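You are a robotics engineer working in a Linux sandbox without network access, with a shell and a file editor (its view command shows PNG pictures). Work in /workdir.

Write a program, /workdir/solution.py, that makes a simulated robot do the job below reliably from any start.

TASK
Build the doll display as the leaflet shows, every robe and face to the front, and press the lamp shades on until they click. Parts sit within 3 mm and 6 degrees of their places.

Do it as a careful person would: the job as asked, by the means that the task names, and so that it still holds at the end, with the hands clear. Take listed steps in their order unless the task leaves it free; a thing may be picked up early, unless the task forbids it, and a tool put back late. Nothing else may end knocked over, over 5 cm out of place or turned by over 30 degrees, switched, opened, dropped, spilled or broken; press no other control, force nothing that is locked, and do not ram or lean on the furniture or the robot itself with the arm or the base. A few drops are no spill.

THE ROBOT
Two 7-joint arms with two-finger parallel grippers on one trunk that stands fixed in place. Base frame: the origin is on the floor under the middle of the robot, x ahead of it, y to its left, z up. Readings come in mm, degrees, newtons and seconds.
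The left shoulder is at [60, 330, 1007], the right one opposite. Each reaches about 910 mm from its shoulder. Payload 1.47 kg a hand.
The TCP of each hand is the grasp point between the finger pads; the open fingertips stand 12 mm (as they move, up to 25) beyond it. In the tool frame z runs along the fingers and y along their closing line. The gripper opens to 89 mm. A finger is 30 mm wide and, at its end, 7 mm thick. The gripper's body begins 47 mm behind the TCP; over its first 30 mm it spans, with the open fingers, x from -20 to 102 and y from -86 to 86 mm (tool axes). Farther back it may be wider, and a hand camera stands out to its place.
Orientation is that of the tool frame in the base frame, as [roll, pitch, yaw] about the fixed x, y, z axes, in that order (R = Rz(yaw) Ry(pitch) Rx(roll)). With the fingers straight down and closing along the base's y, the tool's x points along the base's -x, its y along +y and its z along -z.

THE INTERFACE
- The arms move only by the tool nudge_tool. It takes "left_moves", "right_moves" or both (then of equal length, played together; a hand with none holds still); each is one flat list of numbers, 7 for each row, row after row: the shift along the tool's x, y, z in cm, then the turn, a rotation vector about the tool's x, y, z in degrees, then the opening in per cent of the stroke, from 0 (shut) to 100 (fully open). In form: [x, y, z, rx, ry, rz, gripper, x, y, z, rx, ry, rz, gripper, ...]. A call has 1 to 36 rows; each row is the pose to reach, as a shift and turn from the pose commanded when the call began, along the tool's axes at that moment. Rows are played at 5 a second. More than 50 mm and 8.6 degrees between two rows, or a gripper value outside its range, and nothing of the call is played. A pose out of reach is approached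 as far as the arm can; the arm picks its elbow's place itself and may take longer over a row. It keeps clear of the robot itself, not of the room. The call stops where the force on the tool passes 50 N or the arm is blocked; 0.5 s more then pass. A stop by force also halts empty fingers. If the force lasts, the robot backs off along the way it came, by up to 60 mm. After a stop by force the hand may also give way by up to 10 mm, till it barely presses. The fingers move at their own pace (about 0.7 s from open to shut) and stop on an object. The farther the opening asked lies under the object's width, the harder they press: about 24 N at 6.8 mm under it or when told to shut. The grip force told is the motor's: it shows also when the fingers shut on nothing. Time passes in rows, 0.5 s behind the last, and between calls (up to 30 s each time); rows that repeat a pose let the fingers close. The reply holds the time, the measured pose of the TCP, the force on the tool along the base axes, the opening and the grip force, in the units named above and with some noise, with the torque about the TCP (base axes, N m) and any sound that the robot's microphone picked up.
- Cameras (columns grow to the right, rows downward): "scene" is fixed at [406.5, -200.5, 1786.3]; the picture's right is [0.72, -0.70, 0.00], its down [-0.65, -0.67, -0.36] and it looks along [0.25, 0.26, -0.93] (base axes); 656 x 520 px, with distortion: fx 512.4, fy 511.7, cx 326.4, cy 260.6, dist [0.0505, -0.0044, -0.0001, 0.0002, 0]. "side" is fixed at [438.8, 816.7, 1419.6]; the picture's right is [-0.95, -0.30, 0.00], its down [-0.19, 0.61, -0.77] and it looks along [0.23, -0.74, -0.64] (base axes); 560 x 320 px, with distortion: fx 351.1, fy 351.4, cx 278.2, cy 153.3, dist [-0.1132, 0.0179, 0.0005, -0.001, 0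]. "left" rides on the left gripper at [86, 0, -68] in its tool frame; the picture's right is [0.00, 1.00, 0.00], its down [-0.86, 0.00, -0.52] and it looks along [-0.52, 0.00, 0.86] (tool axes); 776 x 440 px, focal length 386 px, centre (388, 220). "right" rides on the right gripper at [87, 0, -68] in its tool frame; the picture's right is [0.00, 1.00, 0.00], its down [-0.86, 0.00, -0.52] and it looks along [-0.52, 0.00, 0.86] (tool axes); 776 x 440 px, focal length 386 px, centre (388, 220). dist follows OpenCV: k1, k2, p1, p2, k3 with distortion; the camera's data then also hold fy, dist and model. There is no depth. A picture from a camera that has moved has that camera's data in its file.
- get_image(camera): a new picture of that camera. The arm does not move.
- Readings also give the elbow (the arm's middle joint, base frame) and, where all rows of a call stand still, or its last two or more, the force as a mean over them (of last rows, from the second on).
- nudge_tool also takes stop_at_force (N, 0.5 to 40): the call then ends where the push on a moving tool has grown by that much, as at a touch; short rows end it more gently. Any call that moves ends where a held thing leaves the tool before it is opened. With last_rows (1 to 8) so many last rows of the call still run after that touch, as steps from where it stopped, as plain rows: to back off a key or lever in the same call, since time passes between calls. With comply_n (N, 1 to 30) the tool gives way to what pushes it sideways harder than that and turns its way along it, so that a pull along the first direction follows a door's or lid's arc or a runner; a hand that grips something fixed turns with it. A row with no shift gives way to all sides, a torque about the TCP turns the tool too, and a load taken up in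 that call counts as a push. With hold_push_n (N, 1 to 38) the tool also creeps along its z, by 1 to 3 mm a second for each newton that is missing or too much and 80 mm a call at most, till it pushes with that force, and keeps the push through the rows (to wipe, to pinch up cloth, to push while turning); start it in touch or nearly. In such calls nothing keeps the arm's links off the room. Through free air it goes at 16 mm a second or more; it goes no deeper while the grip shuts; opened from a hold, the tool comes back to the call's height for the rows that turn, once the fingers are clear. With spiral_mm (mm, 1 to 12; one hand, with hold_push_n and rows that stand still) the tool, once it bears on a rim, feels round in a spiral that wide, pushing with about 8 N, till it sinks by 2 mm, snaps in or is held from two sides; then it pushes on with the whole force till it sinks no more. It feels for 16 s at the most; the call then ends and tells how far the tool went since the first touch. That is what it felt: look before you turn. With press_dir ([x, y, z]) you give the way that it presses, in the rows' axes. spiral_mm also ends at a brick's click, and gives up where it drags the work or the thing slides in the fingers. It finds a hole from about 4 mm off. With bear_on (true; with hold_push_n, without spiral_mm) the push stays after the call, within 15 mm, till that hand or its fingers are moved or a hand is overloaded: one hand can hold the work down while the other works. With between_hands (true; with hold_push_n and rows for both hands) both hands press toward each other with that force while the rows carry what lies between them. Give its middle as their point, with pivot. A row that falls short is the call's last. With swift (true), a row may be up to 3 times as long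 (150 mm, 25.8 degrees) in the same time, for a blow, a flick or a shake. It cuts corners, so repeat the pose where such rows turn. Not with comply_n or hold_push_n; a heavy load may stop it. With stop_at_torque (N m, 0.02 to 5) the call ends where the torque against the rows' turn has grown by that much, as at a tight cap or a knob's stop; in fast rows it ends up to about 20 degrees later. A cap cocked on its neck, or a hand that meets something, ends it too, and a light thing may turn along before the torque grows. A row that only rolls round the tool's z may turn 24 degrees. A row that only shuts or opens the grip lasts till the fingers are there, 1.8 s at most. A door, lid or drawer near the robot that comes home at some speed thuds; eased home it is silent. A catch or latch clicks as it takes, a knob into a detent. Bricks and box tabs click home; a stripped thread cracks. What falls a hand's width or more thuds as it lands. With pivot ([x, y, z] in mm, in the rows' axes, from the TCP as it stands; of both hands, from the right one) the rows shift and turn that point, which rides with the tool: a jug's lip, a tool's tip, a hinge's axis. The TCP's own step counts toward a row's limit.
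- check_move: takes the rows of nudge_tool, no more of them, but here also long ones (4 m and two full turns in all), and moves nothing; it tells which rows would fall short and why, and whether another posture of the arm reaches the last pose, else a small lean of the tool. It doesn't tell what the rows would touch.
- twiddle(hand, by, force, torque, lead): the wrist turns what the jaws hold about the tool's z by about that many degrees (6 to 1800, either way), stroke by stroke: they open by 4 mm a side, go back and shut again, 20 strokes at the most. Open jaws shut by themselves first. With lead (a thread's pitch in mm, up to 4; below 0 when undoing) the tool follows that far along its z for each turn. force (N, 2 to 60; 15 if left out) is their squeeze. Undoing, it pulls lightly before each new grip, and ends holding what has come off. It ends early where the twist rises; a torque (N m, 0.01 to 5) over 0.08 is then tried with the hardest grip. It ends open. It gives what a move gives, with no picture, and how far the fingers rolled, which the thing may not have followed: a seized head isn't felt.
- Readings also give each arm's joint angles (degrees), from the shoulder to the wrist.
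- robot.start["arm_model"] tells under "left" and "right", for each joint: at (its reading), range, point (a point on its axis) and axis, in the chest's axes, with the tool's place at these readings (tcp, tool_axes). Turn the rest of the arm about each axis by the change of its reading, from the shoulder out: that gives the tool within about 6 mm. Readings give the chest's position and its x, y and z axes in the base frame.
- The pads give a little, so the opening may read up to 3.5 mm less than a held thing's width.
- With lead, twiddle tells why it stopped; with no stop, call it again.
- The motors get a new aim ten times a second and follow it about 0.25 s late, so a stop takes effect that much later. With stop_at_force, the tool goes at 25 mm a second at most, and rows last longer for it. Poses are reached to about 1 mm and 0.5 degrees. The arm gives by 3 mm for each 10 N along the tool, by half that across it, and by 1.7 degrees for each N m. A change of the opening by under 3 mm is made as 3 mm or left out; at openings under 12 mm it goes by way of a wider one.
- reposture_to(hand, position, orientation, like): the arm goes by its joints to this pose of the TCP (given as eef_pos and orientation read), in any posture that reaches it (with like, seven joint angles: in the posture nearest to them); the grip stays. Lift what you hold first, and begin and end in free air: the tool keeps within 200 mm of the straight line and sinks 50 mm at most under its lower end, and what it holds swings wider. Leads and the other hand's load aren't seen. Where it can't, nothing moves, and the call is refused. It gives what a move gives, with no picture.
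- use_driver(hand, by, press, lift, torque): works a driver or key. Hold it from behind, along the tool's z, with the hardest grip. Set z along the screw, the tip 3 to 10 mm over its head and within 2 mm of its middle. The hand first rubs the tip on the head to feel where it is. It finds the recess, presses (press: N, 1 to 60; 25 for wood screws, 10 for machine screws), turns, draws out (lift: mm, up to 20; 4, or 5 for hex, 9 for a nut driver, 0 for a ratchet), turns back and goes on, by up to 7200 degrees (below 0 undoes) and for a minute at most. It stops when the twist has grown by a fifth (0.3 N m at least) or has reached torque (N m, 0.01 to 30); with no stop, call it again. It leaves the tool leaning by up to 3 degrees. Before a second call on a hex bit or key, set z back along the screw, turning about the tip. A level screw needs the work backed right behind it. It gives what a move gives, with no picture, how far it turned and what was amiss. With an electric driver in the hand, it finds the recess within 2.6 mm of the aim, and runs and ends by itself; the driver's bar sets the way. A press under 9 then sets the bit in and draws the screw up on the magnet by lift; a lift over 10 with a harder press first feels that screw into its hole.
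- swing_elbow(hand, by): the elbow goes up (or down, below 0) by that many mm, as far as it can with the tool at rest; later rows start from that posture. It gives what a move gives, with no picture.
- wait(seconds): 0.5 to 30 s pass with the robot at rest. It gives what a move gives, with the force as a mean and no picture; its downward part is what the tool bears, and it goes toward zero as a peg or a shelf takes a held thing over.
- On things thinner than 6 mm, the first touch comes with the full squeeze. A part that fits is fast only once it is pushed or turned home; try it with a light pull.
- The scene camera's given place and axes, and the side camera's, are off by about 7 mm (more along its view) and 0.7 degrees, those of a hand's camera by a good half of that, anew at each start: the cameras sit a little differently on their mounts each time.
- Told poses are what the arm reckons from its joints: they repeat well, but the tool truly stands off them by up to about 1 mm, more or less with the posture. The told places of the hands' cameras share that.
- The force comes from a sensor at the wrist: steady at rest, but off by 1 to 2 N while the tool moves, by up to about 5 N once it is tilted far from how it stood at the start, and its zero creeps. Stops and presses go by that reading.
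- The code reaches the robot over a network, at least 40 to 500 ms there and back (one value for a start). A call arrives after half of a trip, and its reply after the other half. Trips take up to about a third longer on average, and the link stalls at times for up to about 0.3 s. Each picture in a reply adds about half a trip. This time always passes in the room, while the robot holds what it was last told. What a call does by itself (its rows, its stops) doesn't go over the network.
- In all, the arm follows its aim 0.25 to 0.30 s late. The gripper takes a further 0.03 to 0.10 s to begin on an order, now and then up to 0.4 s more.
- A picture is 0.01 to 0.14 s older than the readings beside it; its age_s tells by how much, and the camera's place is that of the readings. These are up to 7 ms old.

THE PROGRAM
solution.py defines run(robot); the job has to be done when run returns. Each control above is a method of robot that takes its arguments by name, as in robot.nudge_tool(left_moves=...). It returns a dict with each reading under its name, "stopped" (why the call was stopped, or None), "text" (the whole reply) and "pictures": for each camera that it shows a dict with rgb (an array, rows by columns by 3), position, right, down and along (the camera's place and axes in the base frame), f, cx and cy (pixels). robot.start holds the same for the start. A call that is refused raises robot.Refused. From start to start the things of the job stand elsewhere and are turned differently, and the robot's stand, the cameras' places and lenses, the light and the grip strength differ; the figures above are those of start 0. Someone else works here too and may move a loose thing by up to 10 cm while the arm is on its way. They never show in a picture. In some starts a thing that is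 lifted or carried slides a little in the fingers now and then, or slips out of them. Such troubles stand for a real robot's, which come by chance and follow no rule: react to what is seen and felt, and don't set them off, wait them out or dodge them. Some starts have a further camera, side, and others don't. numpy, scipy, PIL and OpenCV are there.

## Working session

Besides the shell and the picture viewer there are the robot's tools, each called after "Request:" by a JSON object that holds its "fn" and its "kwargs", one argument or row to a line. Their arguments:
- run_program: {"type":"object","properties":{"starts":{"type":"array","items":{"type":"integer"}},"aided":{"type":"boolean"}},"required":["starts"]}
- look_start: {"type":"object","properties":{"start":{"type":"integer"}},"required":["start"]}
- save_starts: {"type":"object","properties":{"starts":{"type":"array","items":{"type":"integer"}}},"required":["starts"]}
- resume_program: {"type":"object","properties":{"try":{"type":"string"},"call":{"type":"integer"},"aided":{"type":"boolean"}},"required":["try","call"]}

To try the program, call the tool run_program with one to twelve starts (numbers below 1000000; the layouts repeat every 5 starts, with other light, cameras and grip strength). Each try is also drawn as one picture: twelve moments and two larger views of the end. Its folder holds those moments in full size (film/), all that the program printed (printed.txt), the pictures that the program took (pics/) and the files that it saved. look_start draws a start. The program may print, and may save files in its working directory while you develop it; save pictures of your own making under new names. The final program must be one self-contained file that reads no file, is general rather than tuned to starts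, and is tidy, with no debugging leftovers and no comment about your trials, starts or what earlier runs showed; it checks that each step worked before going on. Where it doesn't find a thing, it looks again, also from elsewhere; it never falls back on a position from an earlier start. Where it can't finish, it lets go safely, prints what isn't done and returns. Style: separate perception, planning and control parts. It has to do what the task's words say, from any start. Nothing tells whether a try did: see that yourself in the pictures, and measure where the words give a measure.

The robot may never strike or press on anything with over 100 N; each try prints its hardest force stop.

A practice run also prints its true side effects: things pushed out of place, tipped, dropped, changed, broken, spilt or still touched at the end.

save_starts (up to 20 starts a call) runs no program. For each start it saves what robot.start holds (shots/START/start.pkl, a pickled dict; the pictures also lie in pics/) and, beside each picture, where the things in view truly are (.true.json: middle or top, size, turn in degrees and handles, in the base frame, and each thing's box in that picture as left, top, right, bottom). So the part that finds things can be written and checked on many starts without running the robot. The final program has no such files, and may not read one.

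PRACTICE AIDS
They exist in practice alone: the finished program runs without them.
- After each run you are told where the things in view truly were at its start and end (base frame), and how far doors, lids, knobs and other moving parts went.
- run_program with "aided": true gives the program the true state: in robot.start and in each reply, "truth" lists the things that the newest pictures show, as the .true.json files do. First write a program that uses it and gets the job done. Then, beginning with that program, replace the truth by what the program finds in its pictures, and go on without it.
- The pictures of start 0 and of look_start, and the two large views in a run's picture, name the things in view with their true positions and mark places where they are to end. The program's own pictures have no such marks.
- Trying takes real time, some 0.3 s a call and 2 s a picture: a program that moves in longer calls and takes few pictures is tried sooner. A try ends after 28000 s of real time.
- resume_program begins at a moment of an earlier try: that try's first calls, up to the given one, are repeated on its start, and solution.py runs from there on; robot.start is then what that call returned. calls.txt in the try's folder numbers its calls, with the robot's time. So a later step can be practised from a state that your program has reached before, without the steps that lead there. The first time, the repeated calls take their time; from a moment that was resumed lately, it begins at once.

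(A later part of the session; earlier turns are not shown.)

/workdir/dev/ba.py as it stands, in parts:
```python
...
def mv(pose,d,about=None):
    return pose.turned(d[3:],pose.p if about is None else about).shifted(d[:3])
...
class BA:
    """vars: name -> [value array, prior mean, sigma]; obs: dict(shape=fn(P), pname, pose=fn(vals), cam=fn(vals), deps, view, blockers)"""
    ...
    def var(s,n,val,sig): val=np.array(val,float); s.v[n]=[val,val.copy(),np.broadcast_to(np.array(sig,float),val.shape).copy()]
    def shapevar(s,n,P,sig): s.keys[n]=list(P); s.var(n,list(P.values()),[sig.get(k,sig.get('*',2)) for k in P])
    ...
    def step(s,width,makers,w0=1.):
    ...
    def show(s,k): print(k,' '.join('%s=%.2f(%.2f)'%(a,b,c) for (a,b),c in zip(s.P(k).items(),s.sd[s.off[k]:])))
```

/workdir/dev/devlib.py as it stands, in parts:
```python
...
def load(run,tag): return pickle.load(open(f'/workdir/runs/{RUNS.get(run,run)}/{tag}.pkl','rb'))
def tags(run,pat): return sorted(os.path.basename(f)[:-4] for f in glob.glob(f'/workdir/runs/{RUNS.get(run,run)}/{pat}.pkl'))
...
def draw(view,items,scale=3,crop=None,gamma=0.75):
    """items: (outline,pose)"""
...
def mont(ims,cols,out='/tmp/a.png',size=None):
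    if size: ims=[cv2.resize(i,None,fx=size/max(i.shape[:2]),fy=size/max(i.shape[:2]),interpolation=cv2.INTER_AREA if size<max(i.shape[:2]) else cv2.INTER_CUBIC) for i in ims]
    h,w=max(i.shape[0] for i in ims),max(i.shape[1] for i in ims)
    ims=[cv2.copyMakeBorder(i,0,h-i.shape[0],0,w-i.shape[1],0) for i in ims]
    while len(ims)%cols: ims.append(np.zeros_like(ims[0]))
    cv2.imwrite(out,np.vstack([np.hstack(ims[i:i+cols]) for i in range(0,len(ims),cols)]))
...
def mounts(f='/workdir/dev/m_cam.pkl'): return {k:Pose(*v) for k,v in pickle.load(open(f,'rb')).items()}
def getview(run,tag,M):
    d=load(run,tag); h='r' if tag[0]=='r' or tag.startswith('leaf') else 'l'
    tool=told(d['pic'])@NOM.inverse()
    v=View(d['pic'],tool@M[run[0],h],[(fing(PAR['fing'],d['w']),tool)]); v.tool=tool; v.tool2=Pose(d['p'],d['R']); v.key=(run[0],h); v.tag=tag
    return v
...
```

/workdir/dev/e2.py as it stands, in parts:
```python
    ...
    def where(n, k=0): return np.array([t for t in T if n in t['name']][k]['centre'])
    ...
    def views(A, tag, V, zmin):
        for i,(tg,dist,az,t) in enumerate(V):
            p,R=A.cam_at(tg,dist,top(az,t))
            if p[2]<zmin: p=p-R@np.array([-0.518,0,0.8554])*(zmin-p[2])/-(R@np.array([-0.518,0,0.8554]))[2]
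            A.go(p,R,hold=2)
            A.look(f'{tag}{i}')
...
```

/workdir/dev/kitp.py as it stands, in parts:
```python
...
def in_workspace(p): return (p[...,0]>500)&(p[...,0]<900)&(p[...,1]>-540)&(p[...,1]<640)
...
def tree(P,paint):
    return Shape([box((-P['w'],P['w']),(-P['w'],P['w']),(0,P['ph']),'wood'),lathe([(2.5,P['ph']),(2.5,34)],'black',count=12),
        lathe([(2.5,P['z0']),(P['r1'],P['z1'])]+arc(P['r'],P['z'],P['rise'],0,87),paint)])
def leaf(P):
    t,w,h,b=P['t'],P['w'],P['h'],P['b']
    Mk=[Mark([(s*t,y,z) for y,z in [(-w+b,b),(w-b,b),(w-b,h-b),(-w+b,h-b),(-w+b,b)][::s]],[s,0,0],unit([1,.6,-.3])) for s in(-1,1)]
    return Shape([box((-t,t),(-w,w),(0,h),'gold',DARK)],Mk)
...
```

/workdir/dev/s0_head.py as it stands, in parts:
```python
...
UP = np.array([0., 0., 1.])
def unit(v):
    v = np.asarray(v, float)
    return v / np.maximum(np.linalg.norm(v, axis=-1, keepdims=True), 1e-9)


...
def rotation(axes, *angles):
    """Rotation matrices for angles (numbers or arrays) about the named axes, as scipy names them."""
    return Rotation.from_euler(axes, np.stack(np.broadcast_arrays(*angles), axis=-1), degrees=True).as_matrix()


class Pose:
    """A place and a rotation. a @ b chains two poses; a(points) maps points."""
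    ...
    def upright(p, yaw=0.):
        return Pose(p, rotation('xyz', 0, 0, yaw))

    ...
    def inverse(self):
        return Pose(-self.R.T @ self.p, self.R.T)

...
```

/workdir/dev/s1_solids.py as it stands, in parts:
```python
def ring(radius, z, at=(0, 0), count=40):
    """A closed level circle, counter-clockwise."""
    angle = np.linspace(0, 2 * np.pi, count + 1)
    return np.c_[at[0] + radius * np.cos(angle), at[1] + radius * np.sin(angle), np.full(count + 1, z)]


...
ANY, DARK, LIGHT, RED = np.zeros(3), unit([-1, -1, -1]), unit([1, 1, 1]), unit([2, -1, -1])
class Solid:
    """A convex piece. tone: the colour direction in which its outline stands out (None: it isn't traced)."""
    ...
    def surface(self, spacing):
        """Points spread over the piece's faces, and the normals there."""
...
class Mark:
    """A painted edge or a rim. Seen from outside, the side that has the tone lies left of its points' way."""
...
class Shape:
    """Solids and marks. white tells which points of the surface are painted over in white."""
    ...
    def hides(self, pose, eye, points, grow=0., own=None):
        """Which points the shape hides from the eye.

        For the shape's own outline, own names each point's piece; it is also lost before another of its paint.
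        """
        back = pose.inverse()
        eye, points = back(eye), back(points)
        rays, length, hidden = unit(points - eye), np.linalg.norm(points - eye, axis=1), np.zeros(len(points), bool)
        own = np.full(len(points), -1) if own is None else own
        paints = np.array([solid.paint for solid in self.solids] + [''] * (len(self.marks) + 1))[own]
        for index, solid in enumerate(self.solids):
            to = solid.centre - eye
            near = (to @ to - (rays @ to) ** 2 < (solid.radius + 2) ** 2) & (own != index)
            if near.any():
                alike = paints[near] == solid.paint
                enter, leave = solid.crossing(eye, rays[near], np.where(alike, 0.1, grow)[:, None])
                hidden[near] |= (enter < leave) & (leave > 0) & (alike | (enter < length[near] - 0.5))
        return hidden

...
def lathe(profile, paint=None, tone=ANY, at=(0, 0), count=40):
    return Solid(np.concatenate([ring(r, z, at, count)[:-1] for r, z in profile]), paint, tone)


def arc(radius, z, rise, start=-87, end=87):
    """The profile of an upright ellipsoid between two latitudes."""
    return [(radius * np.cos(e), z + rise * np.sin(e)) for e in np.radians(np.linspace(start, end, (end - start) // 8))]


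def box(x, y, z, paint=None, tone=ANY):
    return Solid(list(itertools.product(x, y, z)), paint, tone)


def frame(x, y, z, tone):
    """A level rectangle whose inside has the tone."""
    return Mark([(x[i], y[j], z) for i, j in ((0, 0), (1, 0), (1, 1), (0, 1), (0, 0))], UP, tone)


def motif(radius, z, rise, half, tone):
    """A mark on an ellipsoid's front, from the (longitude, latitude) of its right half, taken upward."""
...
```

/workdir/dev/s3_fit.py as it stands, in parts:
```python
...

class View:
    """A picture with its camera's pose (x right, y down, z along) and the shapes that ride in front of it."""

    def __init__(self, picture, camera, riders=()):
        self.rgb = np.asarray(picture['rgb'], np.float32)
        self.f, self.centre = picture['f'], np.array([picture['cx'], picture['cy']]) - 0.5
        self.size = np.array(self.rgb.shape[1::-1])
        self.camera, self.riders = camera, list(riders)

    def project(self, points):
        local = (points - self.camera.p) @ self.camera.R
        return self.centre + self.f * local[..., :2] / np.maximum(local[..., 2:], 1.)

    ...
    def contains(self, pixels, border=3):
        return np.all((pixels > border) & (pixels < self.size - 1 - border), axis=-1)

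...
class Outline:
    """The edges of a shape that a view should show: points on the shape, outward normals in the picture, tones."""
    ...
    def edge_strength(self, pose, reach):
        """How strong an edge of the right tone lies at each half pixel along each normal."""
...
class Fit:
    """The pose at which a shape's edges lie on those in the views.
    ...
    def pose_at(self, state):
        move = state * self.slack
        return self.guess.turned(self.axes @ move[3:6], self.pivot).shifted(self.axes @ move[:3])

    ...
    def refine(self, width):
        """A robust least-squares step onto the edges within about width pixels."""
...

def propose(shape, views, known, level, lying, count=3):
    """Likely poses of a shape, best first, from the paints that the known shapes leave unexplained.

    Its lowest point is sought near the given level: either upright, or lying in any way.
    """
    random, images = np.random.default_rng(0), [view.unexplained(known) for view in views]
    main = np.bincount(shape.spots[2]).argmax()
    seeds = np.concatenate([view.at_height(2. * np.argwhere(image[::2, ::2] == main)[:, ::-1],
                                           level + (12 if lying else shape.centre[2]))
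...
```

View /tmp/a.png

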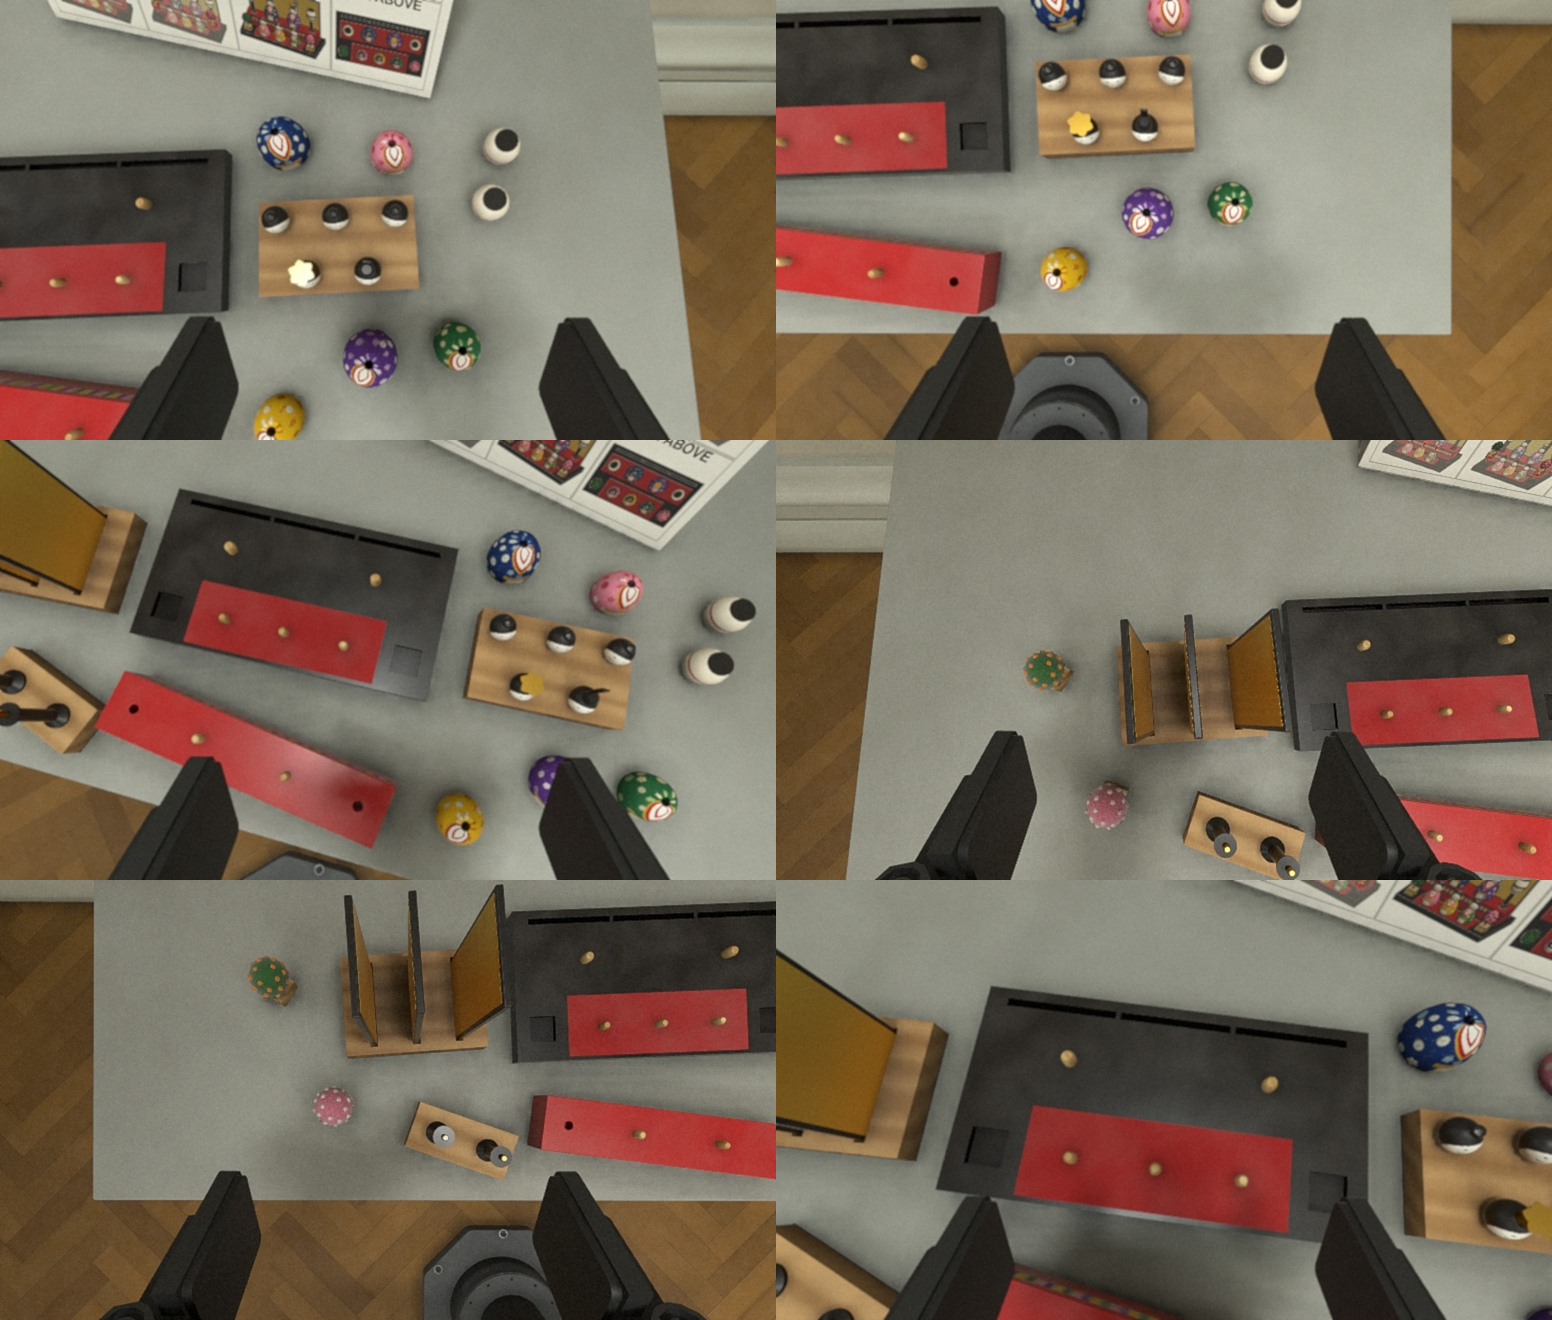

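View /tmp/b.png

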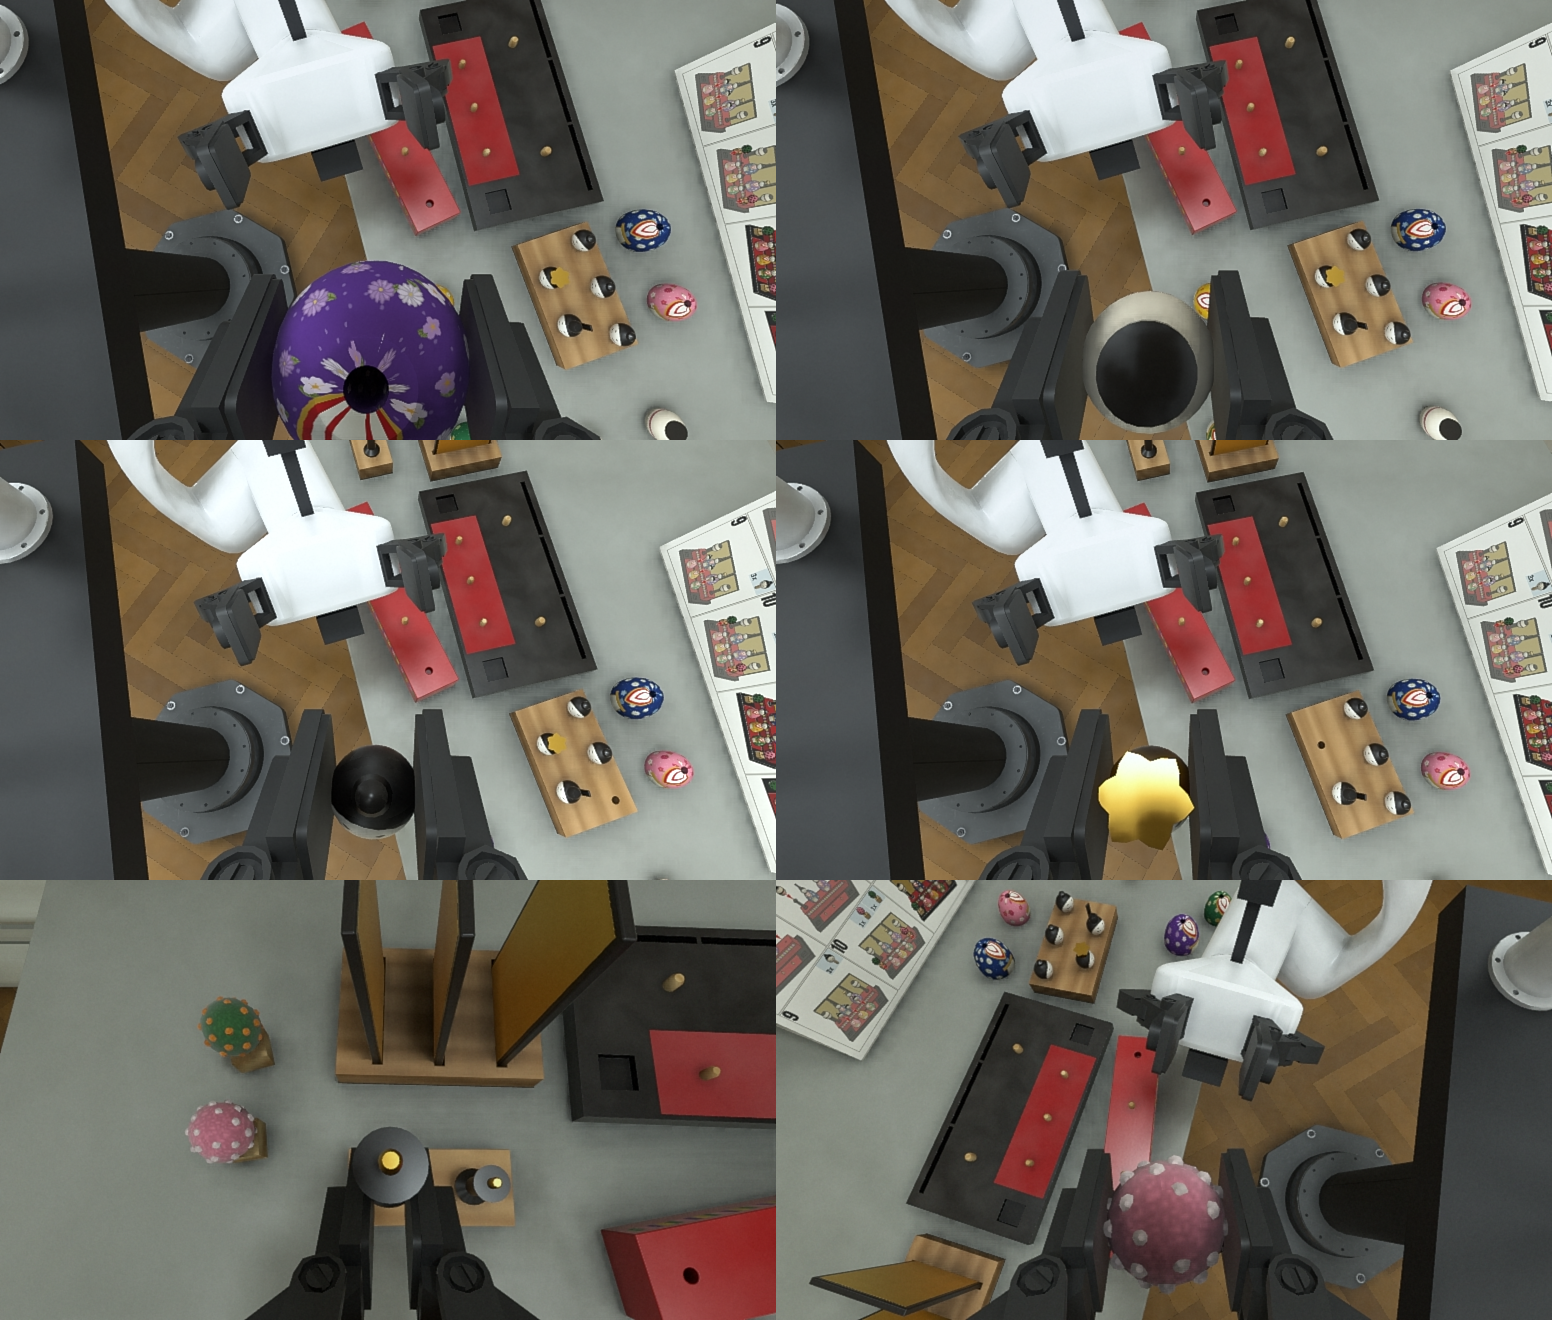

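```bash
cd /workdir/dev; python3 t16.py | head -20; python3 -c "
import cv2
im=cv2.imread('/tmp/a.png'); print(im.shape)"
```

```text
0 hblock [-26.3 -28.   22.9] [-26.5  27.8  22.9] [ 25.8 -56.   23. ] [25.8 55.9 23.1] [25.8 -0.  23. ]
0 sblock [ -0.1 -28.   24. ] [-0.  27.9 24.2]
0 rack [ 0.2 39.1 19.5] [ 0.2 -5.8 19.7] [  0.2 -52.   19.6] [-0.1  3.1 90. ] [-0.1  3.  89.9] [-0.  -2.9 90. ]
1 hblock [-26.3 -28.   22.8] [-26.6  27.9  22.9] [ 25.4 -55.9  22.8] [25.6 55.8 22.8] [25.5 -0.1 22.8]
1 sblock [ -0.1 -28.   23.7] [ 0.1 27.9 23.8]
1 rack [-0.2 51.7 19.8] [ 0.   6.8 20.1] [  0.1 -39.3  19.7] [ 0.1  3.2 90.1] [-0.   3.1 90. ] [-0.  -2.9 90. ]
2 hblock [-26.3 -28.   22.9] [-26.5  27.8  22.8] [ 25.8 -55.9  23.1] [25.9 56.  23. ] [25.8  0.  22.9]
2 sblock [  0.1 -28.1  23.9] [ 0.3 27.8 23.8]
2 rack [-0.2 51.7 20.1] [-0.3  6.9 20.2] [ -0.  -39.3  19.6] [ 0.1  3.  90.1] [ 0.2  3.  90.1] [ 0.1 -3.1 90.1]
3 hblock [-26.3 -28.   22.9] [-26.6  27.8  23.2] [ 25.5 -55.9  22.9] [25.6 55.8 23. ] [25.5 -0.1 22.9]
3 sblock [  0.4 -28.2  23.5] [ 0.5 27.9 23.4]
3 rack [ 0.1 51.9 20.5] [ 0.1  6.8 20.2] [  0.  -39.4  19.8] [-0.1  3.  90. ] [-0.   3.2 89.9] [ 0.1 -2.9 90. ]
4 hblock [-26.3 -28.1  22.9] [-26.5  27.8  23. ] [ 25.7 -56.1  22.9] [25.7 55.8 23. ] [25.7 -0.2 22.9]
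4 sblock [ -0.2 -27.9  24. ] [ 0.1 28.  23.8]
4 rack [ 0.1 51.9 19.6] [ 0.1  6.9 19.8] [  0.2 -39.3  19.6] [-0.1  3.  90. ] [-0.1  3.1 89.9] [-0.  -2.9 90. ]
(588, 1470, 3)
```

View /tmp/a.png

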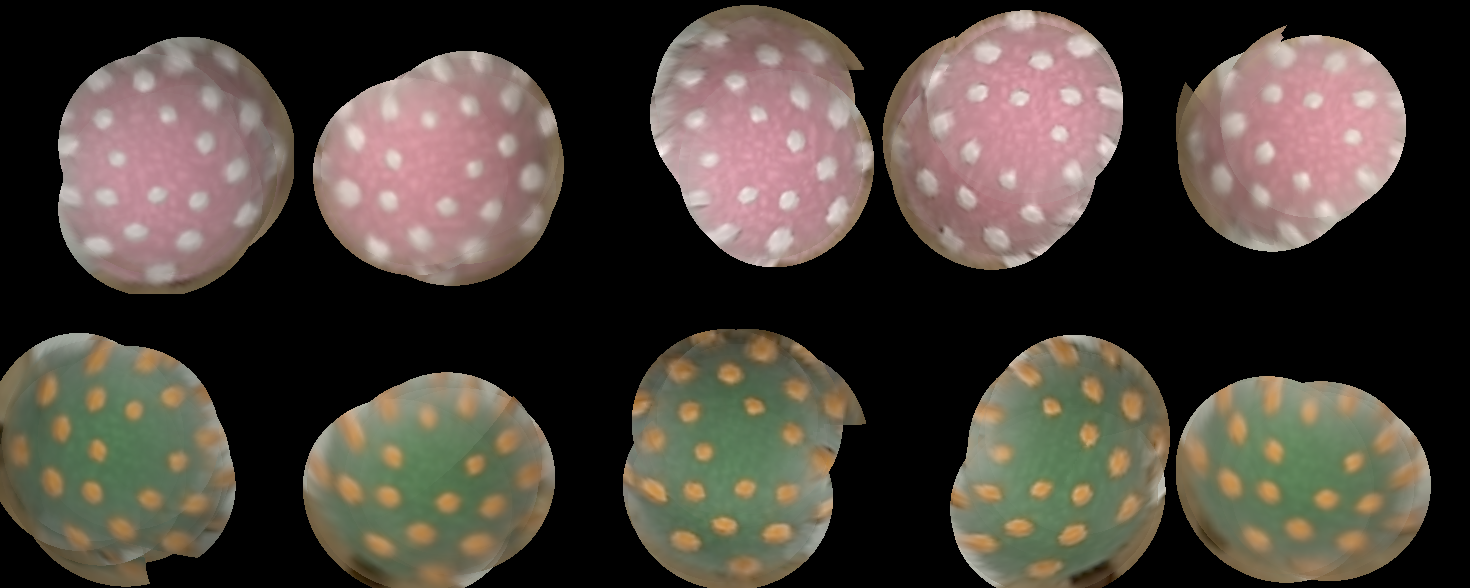

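```bash
cd /workdir/dev; cat > t17.py <<'E'
import pickle,cv2,numpy as np
ims=pickle.load(open('/tmp/trees.pkl','rb'))
P=[]
for i,im in enumerate(ims):
    f=im.astype(np.float32)
    s=f[...,1] if i<5 else f[...,2]-f[...,1]
    d=cv2.GaussianBlur(s,(0,0),4)-cv2.GaussianBlur(s,(0,0),10)
    ok=cv2.erode((im.sum(2)>0).astype(np.uint8),np.ones((17,17)))>0
    pk=np.argwhere((d==cv2.dilate(d,np.ones((15,15))))&(d>(10 if i<5 else 14))&ok)
    u,v=110-.75*pk[:,0],110-.75*pk[:,1]
    P.append(np.c_[u,v])
    th=np.hypot(u,v); ph=np.degrees(np.arctan2(v,u)); o=np.argsort(th)
    print(i,' '.join('%.0f/%.0f'%(a,b) for a,b in zip(th[o],ph[o]))[:150])
pickle.dump(P,open('/tmp/bumps.pkl','wb'))
E
python3 t17.py
```

```text
0 24/113 28/-34 36/-169 38/58 43/-86 47/2 48/141 55/-137 59/-53 64/171 67/-106 70/-22 76/-157 80/-73 82/153 89/-125 96/-174 99/-93
1 22/24 29/-123 36/-33 37/103 44/-175 48/54 48/-89 56/135 60/-142 61/-54 65/84 69/166 69/-109 77/116 81/-164 92/149
2 21/116 29/-35 35/55 37/-167 45/-86 48/-0 56/-136 60/33 61/-53 70/-104 72/-22 79/-157 81/-74 81/9 91/-123 92/-42
3 25/-67 28/148 37/10 38/-120 43/93 48/-178 50/-40 55/42 60/128 65/-8 69/74 70/161 77/22 79/107 88/54 93/75 94/143 99/88
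4 23/-72 28/149 36/11 42/94 47/-41 54/42 59/129 66/-9 67/75 78/106 97/86
5 25/24 27/-124 37/-29 38/101 43/-178 45/-87 49/52 56/133 59/-144 60/-0 65/82 68/164 71/32 76/113 78/-164 84/64 89/144 95/95
6 19/29 31/-126 32/-38 38/109 46/-174 47/57 48/-92 57/137 62/-142 65/88 70/168 71/-111 77/119 81/-161 90/149 94/103
7 25/110 30/-29 36/-169 40/56 43/-82 49/141 50/4 55/-136 60/-50 61/89 64/173 66/37 70/-17 70/123 76/-156 79/-71 83/154 93/-176
8 21/116 31/-35 37/-166 45/-84 49/144 50/-0 56/-136 61/-52 65/174 69/-104 73/-21 77/-155 80/-71 84/155 90/-124 96/-173
9 23/26 28/-126 34/-34 37/102 44/-177 46/-91 49/52 55/133 58/-144 65/83 67/-113 68/164 76/115 77/-164 88/146 93/97
```

```bash
cd /workdir/dev; cat > t18.py <<'E'
exec(open('/workdir/dev/ba.py').read())
M=mounts(); B=BA(); PO=pickle.load(open('/workdir/dev/poses.pkl','rb'))
def tree2(P,paint):
    S=tree(PAR['tree'],paint).solids; Mk=[]
    for k in range(24):
        R=rotation('ZY',P['ph']-137.508*k,np.degrees(np.arccos(P['c0']-P['dc']*k/10)))
        c=R[:,2]*[P['r'],P['r'],P['rise']]+[0,0,P['z']]
        Mk.append(Mark(c+ring(P['b'],0,count=10)@R.T,R[:,2],unit([0,1,.7]) if paint=='pink' else unit([1,0,-.3])))
    return Shape(S,Mk)
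P0=dict(ph=108,c0=.9,dc=.44,r=19.3,rise=23.3,z=46.1,b=1.6)
MK2={}
for c in('pink','green'):
    B.shapevar(c,P0,dict(ph=3,c0=.03,dc=.03,r=1,rise=1,z=1,b=.5)); MK2[c]=lambda P,c=c:tree2(P,c)
turn=iter([0,-90,0,180,180,-90,-90,0,0,-90])
for n,c in(('ptree','pink'),('gtree','green')):
  for run in '01234':
    p0=Pose(*PO[run,n][2:])@Pose.upright([0,0,0],next(turn)); B.var((run,n),np.zeros(6),[1,1,.1,.1,.1,3])
    for t in tags(run,'l[slt]?'):
        v=getview(run,t,M)
        if np.linalg.norm(v.camera.p-p0.p)>330 or len(Outline(MK2[c](P0),p0,v).points)<25: continue
        bl=[(leaf(PAR['leaf']),Pose(*PO[run,'leaf%d'%k][2:])) for k in range(3)]
        B.obs.append(dict(shape=c,view=v,blockers=bl,cam=lambda V,c=v.camera:c,pose=lambda V,p0=p0,key=(run,n):mv(p0,V[key]),deps=[(run,n)],spacing=2))
for w in (2,2,1.5,1,1,.7,.7,.7): r=B.step(w,MK2)
print(r,len(B.obs)); B.show('pink'); B.show('green')
L=sorted(B.obs,key=lambda o:-len(o['ol'].points))[:12]
mont([draw(o['view'],[(o['ol'],o['at'])],5,8) for o in L],6,size=260)
E
python3 t18.py
```

```text
[0.81 0.49] 13
pink ph=107.01(0.51) c0=0.91(0.00) dc=0.43(0.01) r=20.08(0.16) rise=21.86(0.40) z=46.04(0.36) b=2.17(0.05)
green ph=107.39(0.72) c0=0.91(0.00) dc=0.44(0.01) r=19.80(0.26) rise=22.29(0.56) z=46.04(0.50) b=2.34(0.08)
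```

View /tmp/a.png

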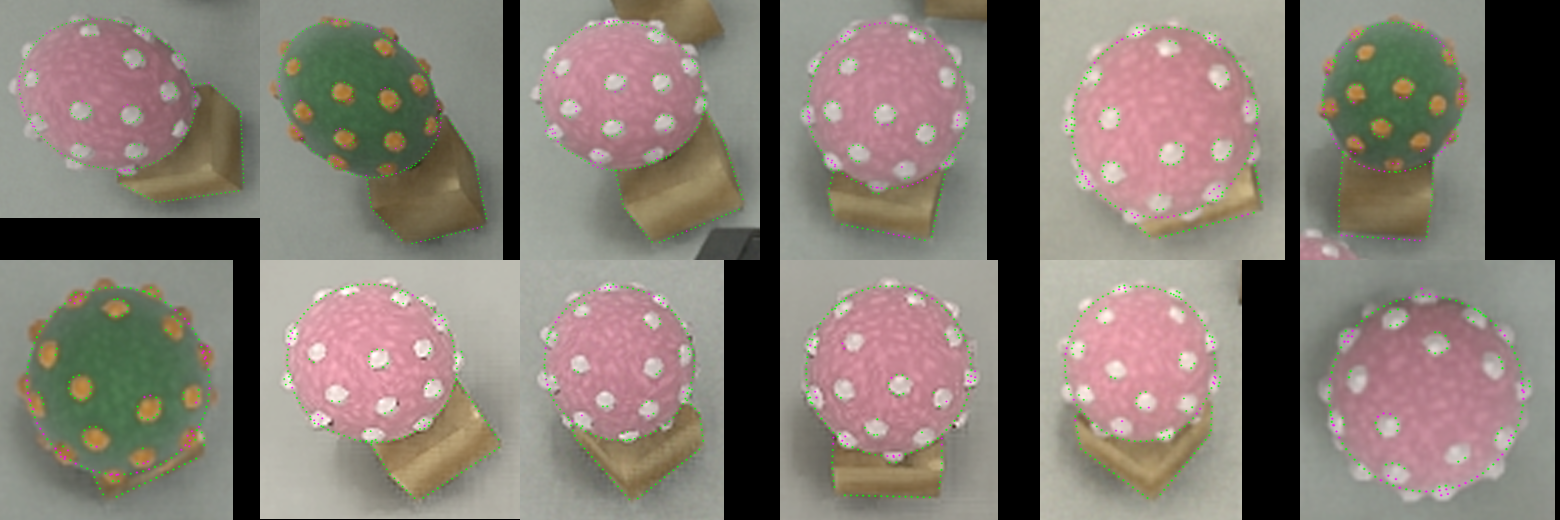

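```bash
mkdir -p /workdir/src; cd /workdir/src; cp ../dev/s0_head.py 0_head.py; cp ../dev/s1_solids.py 1_solids.py; cp ../dev/s3_fit.py 3_fit.py
cat > 2_kit.py <<'E'
# ------------------------------------------------------------------------------------------------ the kit

TABLE = 740.
SPINS = 40  # steps in which a turn about a thing's axis is planned


def peg(radius, z, at, tone=unit([0, 1, 0.3])):
    return lathe([(radius, z), (radius, z + 8), (radius - 0.9, z + 11.1)], 'wood', tone, at, 16)


def dais_shape():
    solids = [box((-80, 80), (-150, 150), (0, 18), 'black', DARK), box((-76, -12), (-95, 95), (17, 18.5), 'red', None)]
    solids += [peg(3.85, 18, (-46, y)) for y in (-60, 0, 60)] + [peg(4.9, 18.3, (26, y), LIGHT) for y in (-75, 75)]
    marks = [frame((-76, -12), (-95, 95), 18.5, RED)]
    marks += [frame((64.9, 71.1), (y - 43.2, y + 43.2), 18, DARK) for y in (-90, 0, 90)]
    marks += [frame((-59.45, -32.55), (y - 13.45, y + 13.45), 18, ANY) for y in (-122, 122)]
    return Shape(solids, marks)


def step_shape():
    return Shape([box((-27.8, 27.8), (-134.8, 134.8), (0, 39.1), 'red', RED)] + [peg(3.7, 39.1, (0, y)) for y in (-42, 42)],
                 [Mark(ring(4.5, 39.1, (0, y), 16), UP, DARK) for y in (-110, 110)])


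def body_shape(paint, radius, height, top, collar):
    """A dome with a hole on top; collar gives the latitude and the spread of each of the robe's V-shaped edges."""
    waist, rise = height / 4, 0.75 * height
    profile = [(0.92 * radius, 0), (0.97 * radius, 0.04 * height), (0.992 * radius, 0.12 * height)]
    profile += arc(radius, waist, 1.025 * rise, 0, int(np.degrees(np.arccos(4.2 / radius))))
    marks = [motif(radius, waist, rise, [(0, low), (wide, 70), (wide - 4.5, 77)], side * unit([0, 1, 1]))
             for (low, wide), side in zip(collar, (1, -1, 1))]

    def white(points):
        longitude = np.degrees(np.abs(np.arctan2(points[:, 1], -points[:, 0])))
        latitude = np.degrees(np.arcsin(np.clip((points[:, 2] - waist) / rise, -1, 1)))
        low, wide = collar[0]
        return (longitude < wide * np.minimum(1, (latitude - low) / (70 - low))) | ((longitude < 22) & (np.abs(latitude + 5) < 13))

    return Shape([lathe(profile, paint)], marks + [Mark(ring(4.15, top, count=20), UP, DARK)], white)


def head_shape(headgear, marks=()):
    hairline = [(0, -70), (45, -58), (70, -32), (75.5, -10), (71.8, 6), (60.8, 24), (40, 39.5), (20, 45.8), (0, 48.3)]

    def white(points):
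        radius = np.hypot(points[:, 0], points[:, 1])
        longitude, latitude = np.degrees([np.arctan2(points[:, 1], -points[:, 0]), np.arctan2(points[:, 2] - 26.5, radius)])
        return (np.hypot(longitude / 74, (latitude + 11) / 59.5) < 1) & (radius > 4.5)

    return Shape([lathe(arc(12.5, 26.5, 12.75), 'black'), lathe([(2.6, 0), (4, 3), (4, 15)], 'wood', count=16), *headgear],
                 [motif(12.5, 26.5, 12.75, hairline, LIGHT), *marks], white)


def crown_shape():
    star = ring(1, 49.2, count=12)
    star[:, :2] *= np.where(np.arange(13) % 2, 9, 12.1)[:, None]
    return head_shape([lathe([(5, 38), (11.5, 49.2)], 'gold', None, count=12)], [Mark(star, UP, unit([1, 0.8, 0]))])


def stem_shape():
    return Shape([lathe([(2.8, 0), (4.2, 3), (4.2, 12)], 'black', count=16),
                  lathe([(11.85, 12), (11.85, 15.3), (5.8, 18)], 'black', DARK),
                  lathe([(5.8, 18), (5.8, 55)], 'black', count=24),
                  lathe([(5.8, 55), (9.85, 60.4), (9.85, 62.6)], 'black'),
                  lathe([(2.8, 62.6), (2.8, 69.6), (2.3, 72.1)], 'gold', unit([1, 0.7, -0.5]), count=16)])


def shade_shape():
    profile = [(9.6, 0), (14, 4), (15.8, 8), (17.1, 12), (17.4, 16.5), (17.45, 21), (16.3, 25), (13.6, 29.5), (12.6, 33)]
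    return Shape([lathe(profile, 'white'), lathe([(11.45, 33), (11.45, 35.2)], 'black')])


def leaf_shape():
    panel = [(-39.3, 3.2), (39.3, 3.2), (39.3, 151.8), (-39.3, 151.8), (-39.3, 3.2)]
    marks = [Mark([(2.8 * side, y, z) for y, z in panel[::side]], [side, 0, 0], unit([1, 0.6, -0.3])) for side in (-1, 1)]
    return Shape([box((-2.8, 2.8), (-42.5, 42.5), (0, 155), 'gold', DARK)], marks)


def tree_shape(paint, tone):
    """A pot and a crown, on which the blossoms or fruits lie in a golden spiral."""
    turns = rotation('ZY', 107 - 137.5 * np.arange(20), np.degrees(np.arccos(0.91 - 0.0435 * np.arange(20))))
    marks = [Mark(turn[:, 2] * [19.9, 19.9, 22.1] + 46 * UP + ring(2.2, 0, count=10) @ turn.T, turn[:, 2], unit(tone))
             for turn in turns]
    return Shape([box((-13, 13), (-13, 13), (0, 21.3), 'wood'), lathe([(2.5, 21.3), (2.5, 34)], 'black', count=12),
                  lathe([(2.5, 31), (16.7, 38.2)] + arc(18.45, 46.2, 22.45, 0), paint)], marks)


def block_shape(x, y, height):
    return Shape([box((-x, x), (-y, y), (0, height), 'wood')], [frame((-x, x), (-y, y), height, LIGHT)])


@dataclass(frozen=True, eq=False)
class Kind:
    """What is known of a sort of thing."""
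    shape: Shape
    symmetry: int = 1          # so many turns about its axis serve alike
    width: float = 0           # between the pads
    girth: float = 0           # what the open fingers have to pass
    bites: tuple = ()          # height on its axis, corner of the pad (1: the camera's side), distance from the pad's edges
    spins: range = range(SPINS)  # the hand's headings that suit its sides
    tilt: float = 45           # the hand's lean that shows it best
    entry: float = 0           # how far it slides into or onto its seat
    keyed: bool = False        # whether its seat takes it only when turned right
    play: tuple = (0.5, 0.5)   # how far it may lean where it stands, about its x and y
    holes: tuple = ()          # of a holder: where things stand in it


def body_kind(paint, large):
    if large:
        shape = body_shape(paint, 25.9, 47, 46.35, [(35.9, 49.5), (47.6, 31.5), (53, 22.6)])
        return Kind(shape, width=50.5, girth=52, bites=((11.75, -1, 6.7),), entry=11)
    shape = body_shape(paint, 21.9, 40, 39, [(29.8, 57), (43.1, 36.5), (49.8, 26.2)])
    return Kind(shape, width=43, girth=44, bites=((10, -1, 5.5),), entry=11)


def head_kind(shape):
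    return Kind(shape, width=24.5, girth=26, bites=((26.5, -1, 6),), entry=15, play=(1.5, 1.5))


def tree_kind(paint, tone):
    return Kind(tree_shape(paint, tone), 4, 37.2, 42, ((46, -1, 12),), tilt=40, entry=8, keyed=True)


BARE_HEAD = head_kind(head_shape([lathe(arc(4.7, 41.3, 4.7), 'black', DARK, count=16)]))
HATTED_HEAD = head_kind(head_shape([lathe([(7.5, 37), (5.1, 45)], 'black', DARK, count=20),
                                    box((5.4, 6.8), (-3.2, 3.2), (40, 62.1), 'black', DARK)]))
STEP = Kind(step_shape(), 2, 56, 58, ((24, -1, 12),), range(SPINS // 4, SPINS, SPINS // 2), entry=11.5, keyed=True)
STEM = Kind(stem_shape(), SPINS, 12, 24, ((40, 1, 5),), tilt=40, entry=12, play=(1.5, 1.5))
SHADE = Kind(shade_shape(), SPINS, 34.4, 35, ((18.5, -1, 10),), entry=9.5)
LEAF = Kind(leaf_shape(), 2, 85.5, 86, ((143, -1, 7), (149, -1, 4)), range(0, SPINS, SPINS // 2), 35, 12, True, (0.5, 4))

# The things that parts stand on or in at the start; they stay where they are.
FIXTURES = {
    'dais': Kind(dais_shape()),
    'head block': Kind(block_shape(45, 75, 24), 2, holes=tuple(
        Pose((x, y, 9)) for x in (-26, 26) for y in (-56, -28, 0, 28, 56))),
    'rack': Kind(block_shape(52.5, 68.6, 22), 2, holes=tuple(
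        Pose((0, y, 6), rotation('xyz', 0, lean, 90)) for y in (-51.5, -39, -6.5, 6.5, 39, 51.5) for lean in (-3, 3))),
    'stem block': Kind(block_shape(25, 55, 22), 2, holes=(Pose((0, -28, 10)), Pose((0, 28, 10)))),
}

# The leaflet's steps in their order: the part, its kind, its holder, what it goes on, and where.
LEAFLET = [
    ('step', STEP, None, 'dais', (26, 0, 18)),
    ('blue body', body_kind('blue', True), None, 'step', (0, 42, 39.1)),
    ('purple body', body_kind('purple', True), None, 'step', (0, -42, 39.1)),
    ('hatted head', HATTED_HEAD, 'head block', 'blue body', (0, 0, 31.5)),
    ('crowned head', head_kind(crown_shape()), 'head block', 'purple body', (0, 0, 31.5)),
    ('right stem', STEM, 'stem block', 'step', (0, -110, 27.1)),
    ('left stem', STEM, 'stem block', 'step', (0, 110, 27.1)),
    ('left shade', SHADE, None, 'left stem', (0, 0, 62.6)),
    ('right shade', SHADE, None, 'right stem', (0, 0, 62.6)),
    ('right leaf', LEAF, 'rack', 'dais', (68, -90, 6)),
    ('left leaf', LEAF, 'rack', 'dais', (68, 90, 6)),
    ('middle leaf', LEAF, 'rack', 'dais', (68, 0, 6)),
    ('pink body', body_kind('pink', False), None, 'dais', (-46, 60, 18.5)),
    ('yellow body', body_kind('yellow', False), None, 'dais', (-46, 0, 18.5)),
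    ('green body', body_kind('green', False), None, 'dais', (-46, -60, 18.5)),
    ('left bare head', BARE_HEAD, 'head block', 'pink body', (0, 0, 24.3)),
    ('middle bare head', BARE_HEAD, 'head block', 'yellow body', (0, 0, 24.3)),
    ('right bare head', BARE_HEAD, 'head block', 'green body', (0, 0, 24.3)),
    ('green tree', tree_kind('green', (1, 0, -0.3)), None, 'dais', (-46, 122, 10)),
    ('pink tree', tree_kind('pink', (0, 1, 0.7)), None, 'dais', (-46, -122, 10)),
]


# ------------------------------------------------------------------------------------------------ the hand

def fingertip(width):
    """How far beyond the TCP the fingers end at an opening."""
    return np.sqrt(55 ** 2 - (width / 2 - 8.93) ** 2) - 29.76


def slab(half, y, root, end, round_off):
    """A layer of a finger, with rounded corners at its end."""
    corner = [(half - round_off * (1 - np.cos(a)), end - round_off * (1 - np.sin(a))) for a in np.radians([0, 30, 60, 90])]
    return Solid([(side * x, face, z) for x, z in corner + [(half, root)] for side in (-1, 1) for face in y], 'black', DARK)


@lru_cache(200)
def fingers_shape(width):
    """Both fingers in the tool frame: pad, plate, bar and knuckle."""
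    tip, solids = fingertip(width), []
    for side in (-1, 1):
        def layer(inner, outer):
            return side * (width / 2 + inner), side * (width / 2 + outer)
        solids += [slab(14.7, layer(0, 1.8), tip - 40, tip - 0.9, 2.8), slab(15.85, layer(1.8, 6.9), tip - 38, tip, 3.2),
                   slab(7.7, layer(6.9, 13.9), tip - 40, tip - 8.5, 4), box((-19, 19), layer(2, 24), (tip - 56, tip - 35), 'black', None)]
    return Shape(solids)


@lru_cache(200)
def hand_cloud(width):
    """Points all over the hand, in the tool frame."""
    def tapered(*levels):
        return Solid([(i * x, j * y, z) for x, y, z in levels for i in (-1, 1) for j in (-1, 1)])
    fingers = fingers_shape(width).solids
    bulk = [tapered((20, width / 2 + 25, fingertip(width) - 45), (22, width / 2 + 44, -62), (22, width / 2 + 44, -76)),
            tapered((23, 54, -45), (40, 46, -150)), box((-56, -30), (-18, 18), (-119, -79)),
            box((20, 109), (-17, 17), (-100, -63)), lathe([(44, -150), (44, -280)], count=12)]
    return np.concatenate([solid.points for solid in fingers + bulk] + [solid.surface(6)[0] for solid in fingers]
                          + [solid.surface(14)[0] for solid in bulk]).astype(np.float32)


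def leaning(heading, tilt):
    """The hand's rotation with its fingers tilted from straight down toward a heading, the camera on the upper side."""
    return rotation('ZY', heading, -np.asarray(tilt)) @ np.diag([1., -1, -1])
E
python3 - <<'E'
import re
s=open('/workdir/src/1_solids.py').read()
s=s.replace("""        own = np.full(len(points), -1) if own is None else own
""","""        to = self.centre - eye
        if not np.any(to @ to - (rays @ to) ** 2 < (self.radius + 2) ** 2):
            return hidden
        own = np.full(len(points), -1) if own is None else own
""")
open('/workdir/src/1_solids.py','w').write(s)
s=open('/workdir/src/3_fit.py').read()
a=s.index('class View:'); b=s.index('    def project(self')
s=s[:a]+'''def in_workspace(points):
    """Whether points lie over the part of the table that the arms can work on."""
    return np.all((points[..., :2] > (485, -560)) & (points[..., :2] < (930, 660)), axis=-1)


class View:
    """A hand camera's picture. The camera's axes are x right, y down and z along; the fingers ride in front of it."""

    def __init__(self, picture, tool, mount, width):
        self.picture, self.tool, self.width = picture, tool, width
        self.rgb = np.asarray(picture['rgb'], np.float32)
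        self.f, self.centre = picture['f'], np.array([picture['cx'], picture['cy']]) - 0.5
        self.size = np.array(self.rgb.shape[1::-1])
        self.camera, self.riders = tool @ mount, [(fingers_shape(round(width, 1)), tool)]

    def remounted(self, mount):
        return View(self.picture, self.tool, mount, self.width)

    def shows(self, point, border=0):
        return (point - self.camera.p) @ self.camera.R[:, 2] > 20 and self.contains(self.project(point), border)

'''+s[b:]
s=s.replace('''def propose(shape''','''class MountFit(Fit):
    """A camera's mount, refined on its own fingers and on a thing that it saw from several places."""

    def __init__(self, hand_view, shape, guess, views):
        self.guess, self.pivot, self.axes, self.blockers = guess, guess.p, np.eye(3), ()
        self.slack, self.state = np.array([4, 4, 4, 0.1, 0.1, 1, 2, 2, 2, 0.5, 0.5, 0.5]), np.zeros(12)
        self.sights = [(hand_view.riders[0][0], hand_view)] * 3 + [(shape, view) for view in views]
        for width in (3., 2., 2., 1.2, 0.7, 0.7):
            self.refine(width)
        self.mount = hand_view.camera @ self.error(self.state)

    def error(self, state):
        move = (state * self.slack)[6:]
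        return Pose(move[:3], rotation('xyz', *move[3:]))

    def sighted_at(self, state):
        back, poses = self.error(state).inverse(), [Pose()] * 3 + [self.pose_at(state)] * (len(self.sights) - 3)
        return [view.camera @ back @ view.camera.inverse() @ pose for (_, view), pose in zip(self.sights, poses)]


def fingers_view(views):
    """A view in the tool frame in which the background of several pictures is washed out, and the mount that fits it."""
    picture = dict(views[0].picture, rgb=np.percentile([view.rgb for view in views], 75, axis=0))
    view = View(picture, Pose(), views[0].tool.inverse() @ views[0].camera, views[0].width)
    for slack in (7, 2):
        seen = Fit(view.riders[0][0], Pose(), [view], [slack] * 3 + [0.5] * 3, pivot=view.camera.p).pose
        view = view.remounted(seen.inverse() @ view.camera)
    return view


def best_spin(shape, pose, views, blockers):
    """The pose turned about its own axis so that the shape's edges agree best with the views."""
    def merit(turned):
        outlines = [Outline(shape, turned, view, blockers, 2.) for view in views]
        strength = np.concatenate([[]] + [o.edge_strength(turned, 2)[:, 2:-2].max(1) for o in outlines if len(o.points)])
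        return np.sum(strength / (strength + 15) - 0.4)
    return max((pose @ Pose.upright((0, 0, 0), spin) for spin in range(0, 360, 8)), key=merit)


def propose(shape''')
open('/workdir/src/3_fit.py','w').write(s)
E
cat ../dev/e2.py | head -40
```

```text
def run(robot):
    T = robot.start['truth']
    def where(n, k=0): return np.array([t for t in T if n in t['name']][k]['centre'])
    R_ = Arm(robot, 'right'); L_ = Arm(robot, 'left')
    L_.go([450,330,1050]); R_.go([450,-330,1050])
    L_.flip([450,330,1050]); R_.flip([450,-330,1050])
    def views(A, tag, V, zmin):
        for i,(tg,dist,az,t) in enumerate(V):
            p,R=A.cam_at(tg,dist,top(az,t))
            if p[2]<zmin: p=p-R@np.array([-0.518,0,0.8554])*(zmin-p[2])/-(R@np.array([-0.518,0,0.8554]))[2]
            A.go(p,R,hold=2)
            A.look(f'{tag}{i}')
    views(R_,'rs',[([740,-260,740],400,0,40),([600,-260,740],400,0,31),([680,-60,740],400,15,40)],950)
    d=where('dais'); h=where('bare',2)+[-25,0,0]
    views(R_,'rd',[(d,270,10,45),(d,270,50,40),(d,270,25,65),(d+[-60,-40,0],270,-10,35)],930)
    views(R_,'rh',[(h,180,-20,45),(h,170,10,70),(h,170,40,55),(h,170,10,31)],850)
    views(R_,'rb',[(where('blue')+[0,-45,0],170,15,50),(where('blue')+[0,-45,0],200,0,75)],850)
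    R_.go([600,-250,900],top(0,40))
    views(R_,'rp',[(where('purple'),160,0,31),(where('purple'),170,30,55),(where('purple'),170,-30,60),([700,-400,760],180,-10,50),([700,-400,760],180,10,70)],835)
    R_.go([450,-400,1050],top(0,20))
    views(L_,'ls',[([740,330,740],420,0,40),([600,330,740],420,0,31),([660,100,740],420,-15,40)],1000)
    s=where('step')
    views(L_,'ld',[(d,270,-10,45),(d,270,-60,35),(d,270,-25,65),(d,260,10,35),(s,270,-10,31),(s,270,-70,40),(s,270,-10,65)],950)
    st=where('stem')+[0,-25,0]; lf=where('leaf',1)+[0,0,50]
    views(L_,'ll',[(lf,200,-80,45),(lf,200,0,50),(lf,200,70,45)],960)
    L_.go([520,350,960],top(0,45))
    views(L_,'lt',[(st,190,0,45),(st,200,-20,70),(st+[40,120,0],230,20,60),(st+[40,120,0],240,-10,31)],870)
    L_.go([520,350,1000],top(0,45))
    for t in (30,45,60):
        L_.go([600,100,1000],top(-90,t))
        for x in (750,760,770,780):
            dd=L_.R.T@(np.array([x,60,790])-L_.p)/10
            r=robot.check_move(left_moves=[*map(float,dd),0,0,0,100])
            print(t,x,r['text'][:300].replace('\n',' | '), list(r.keys()))
```

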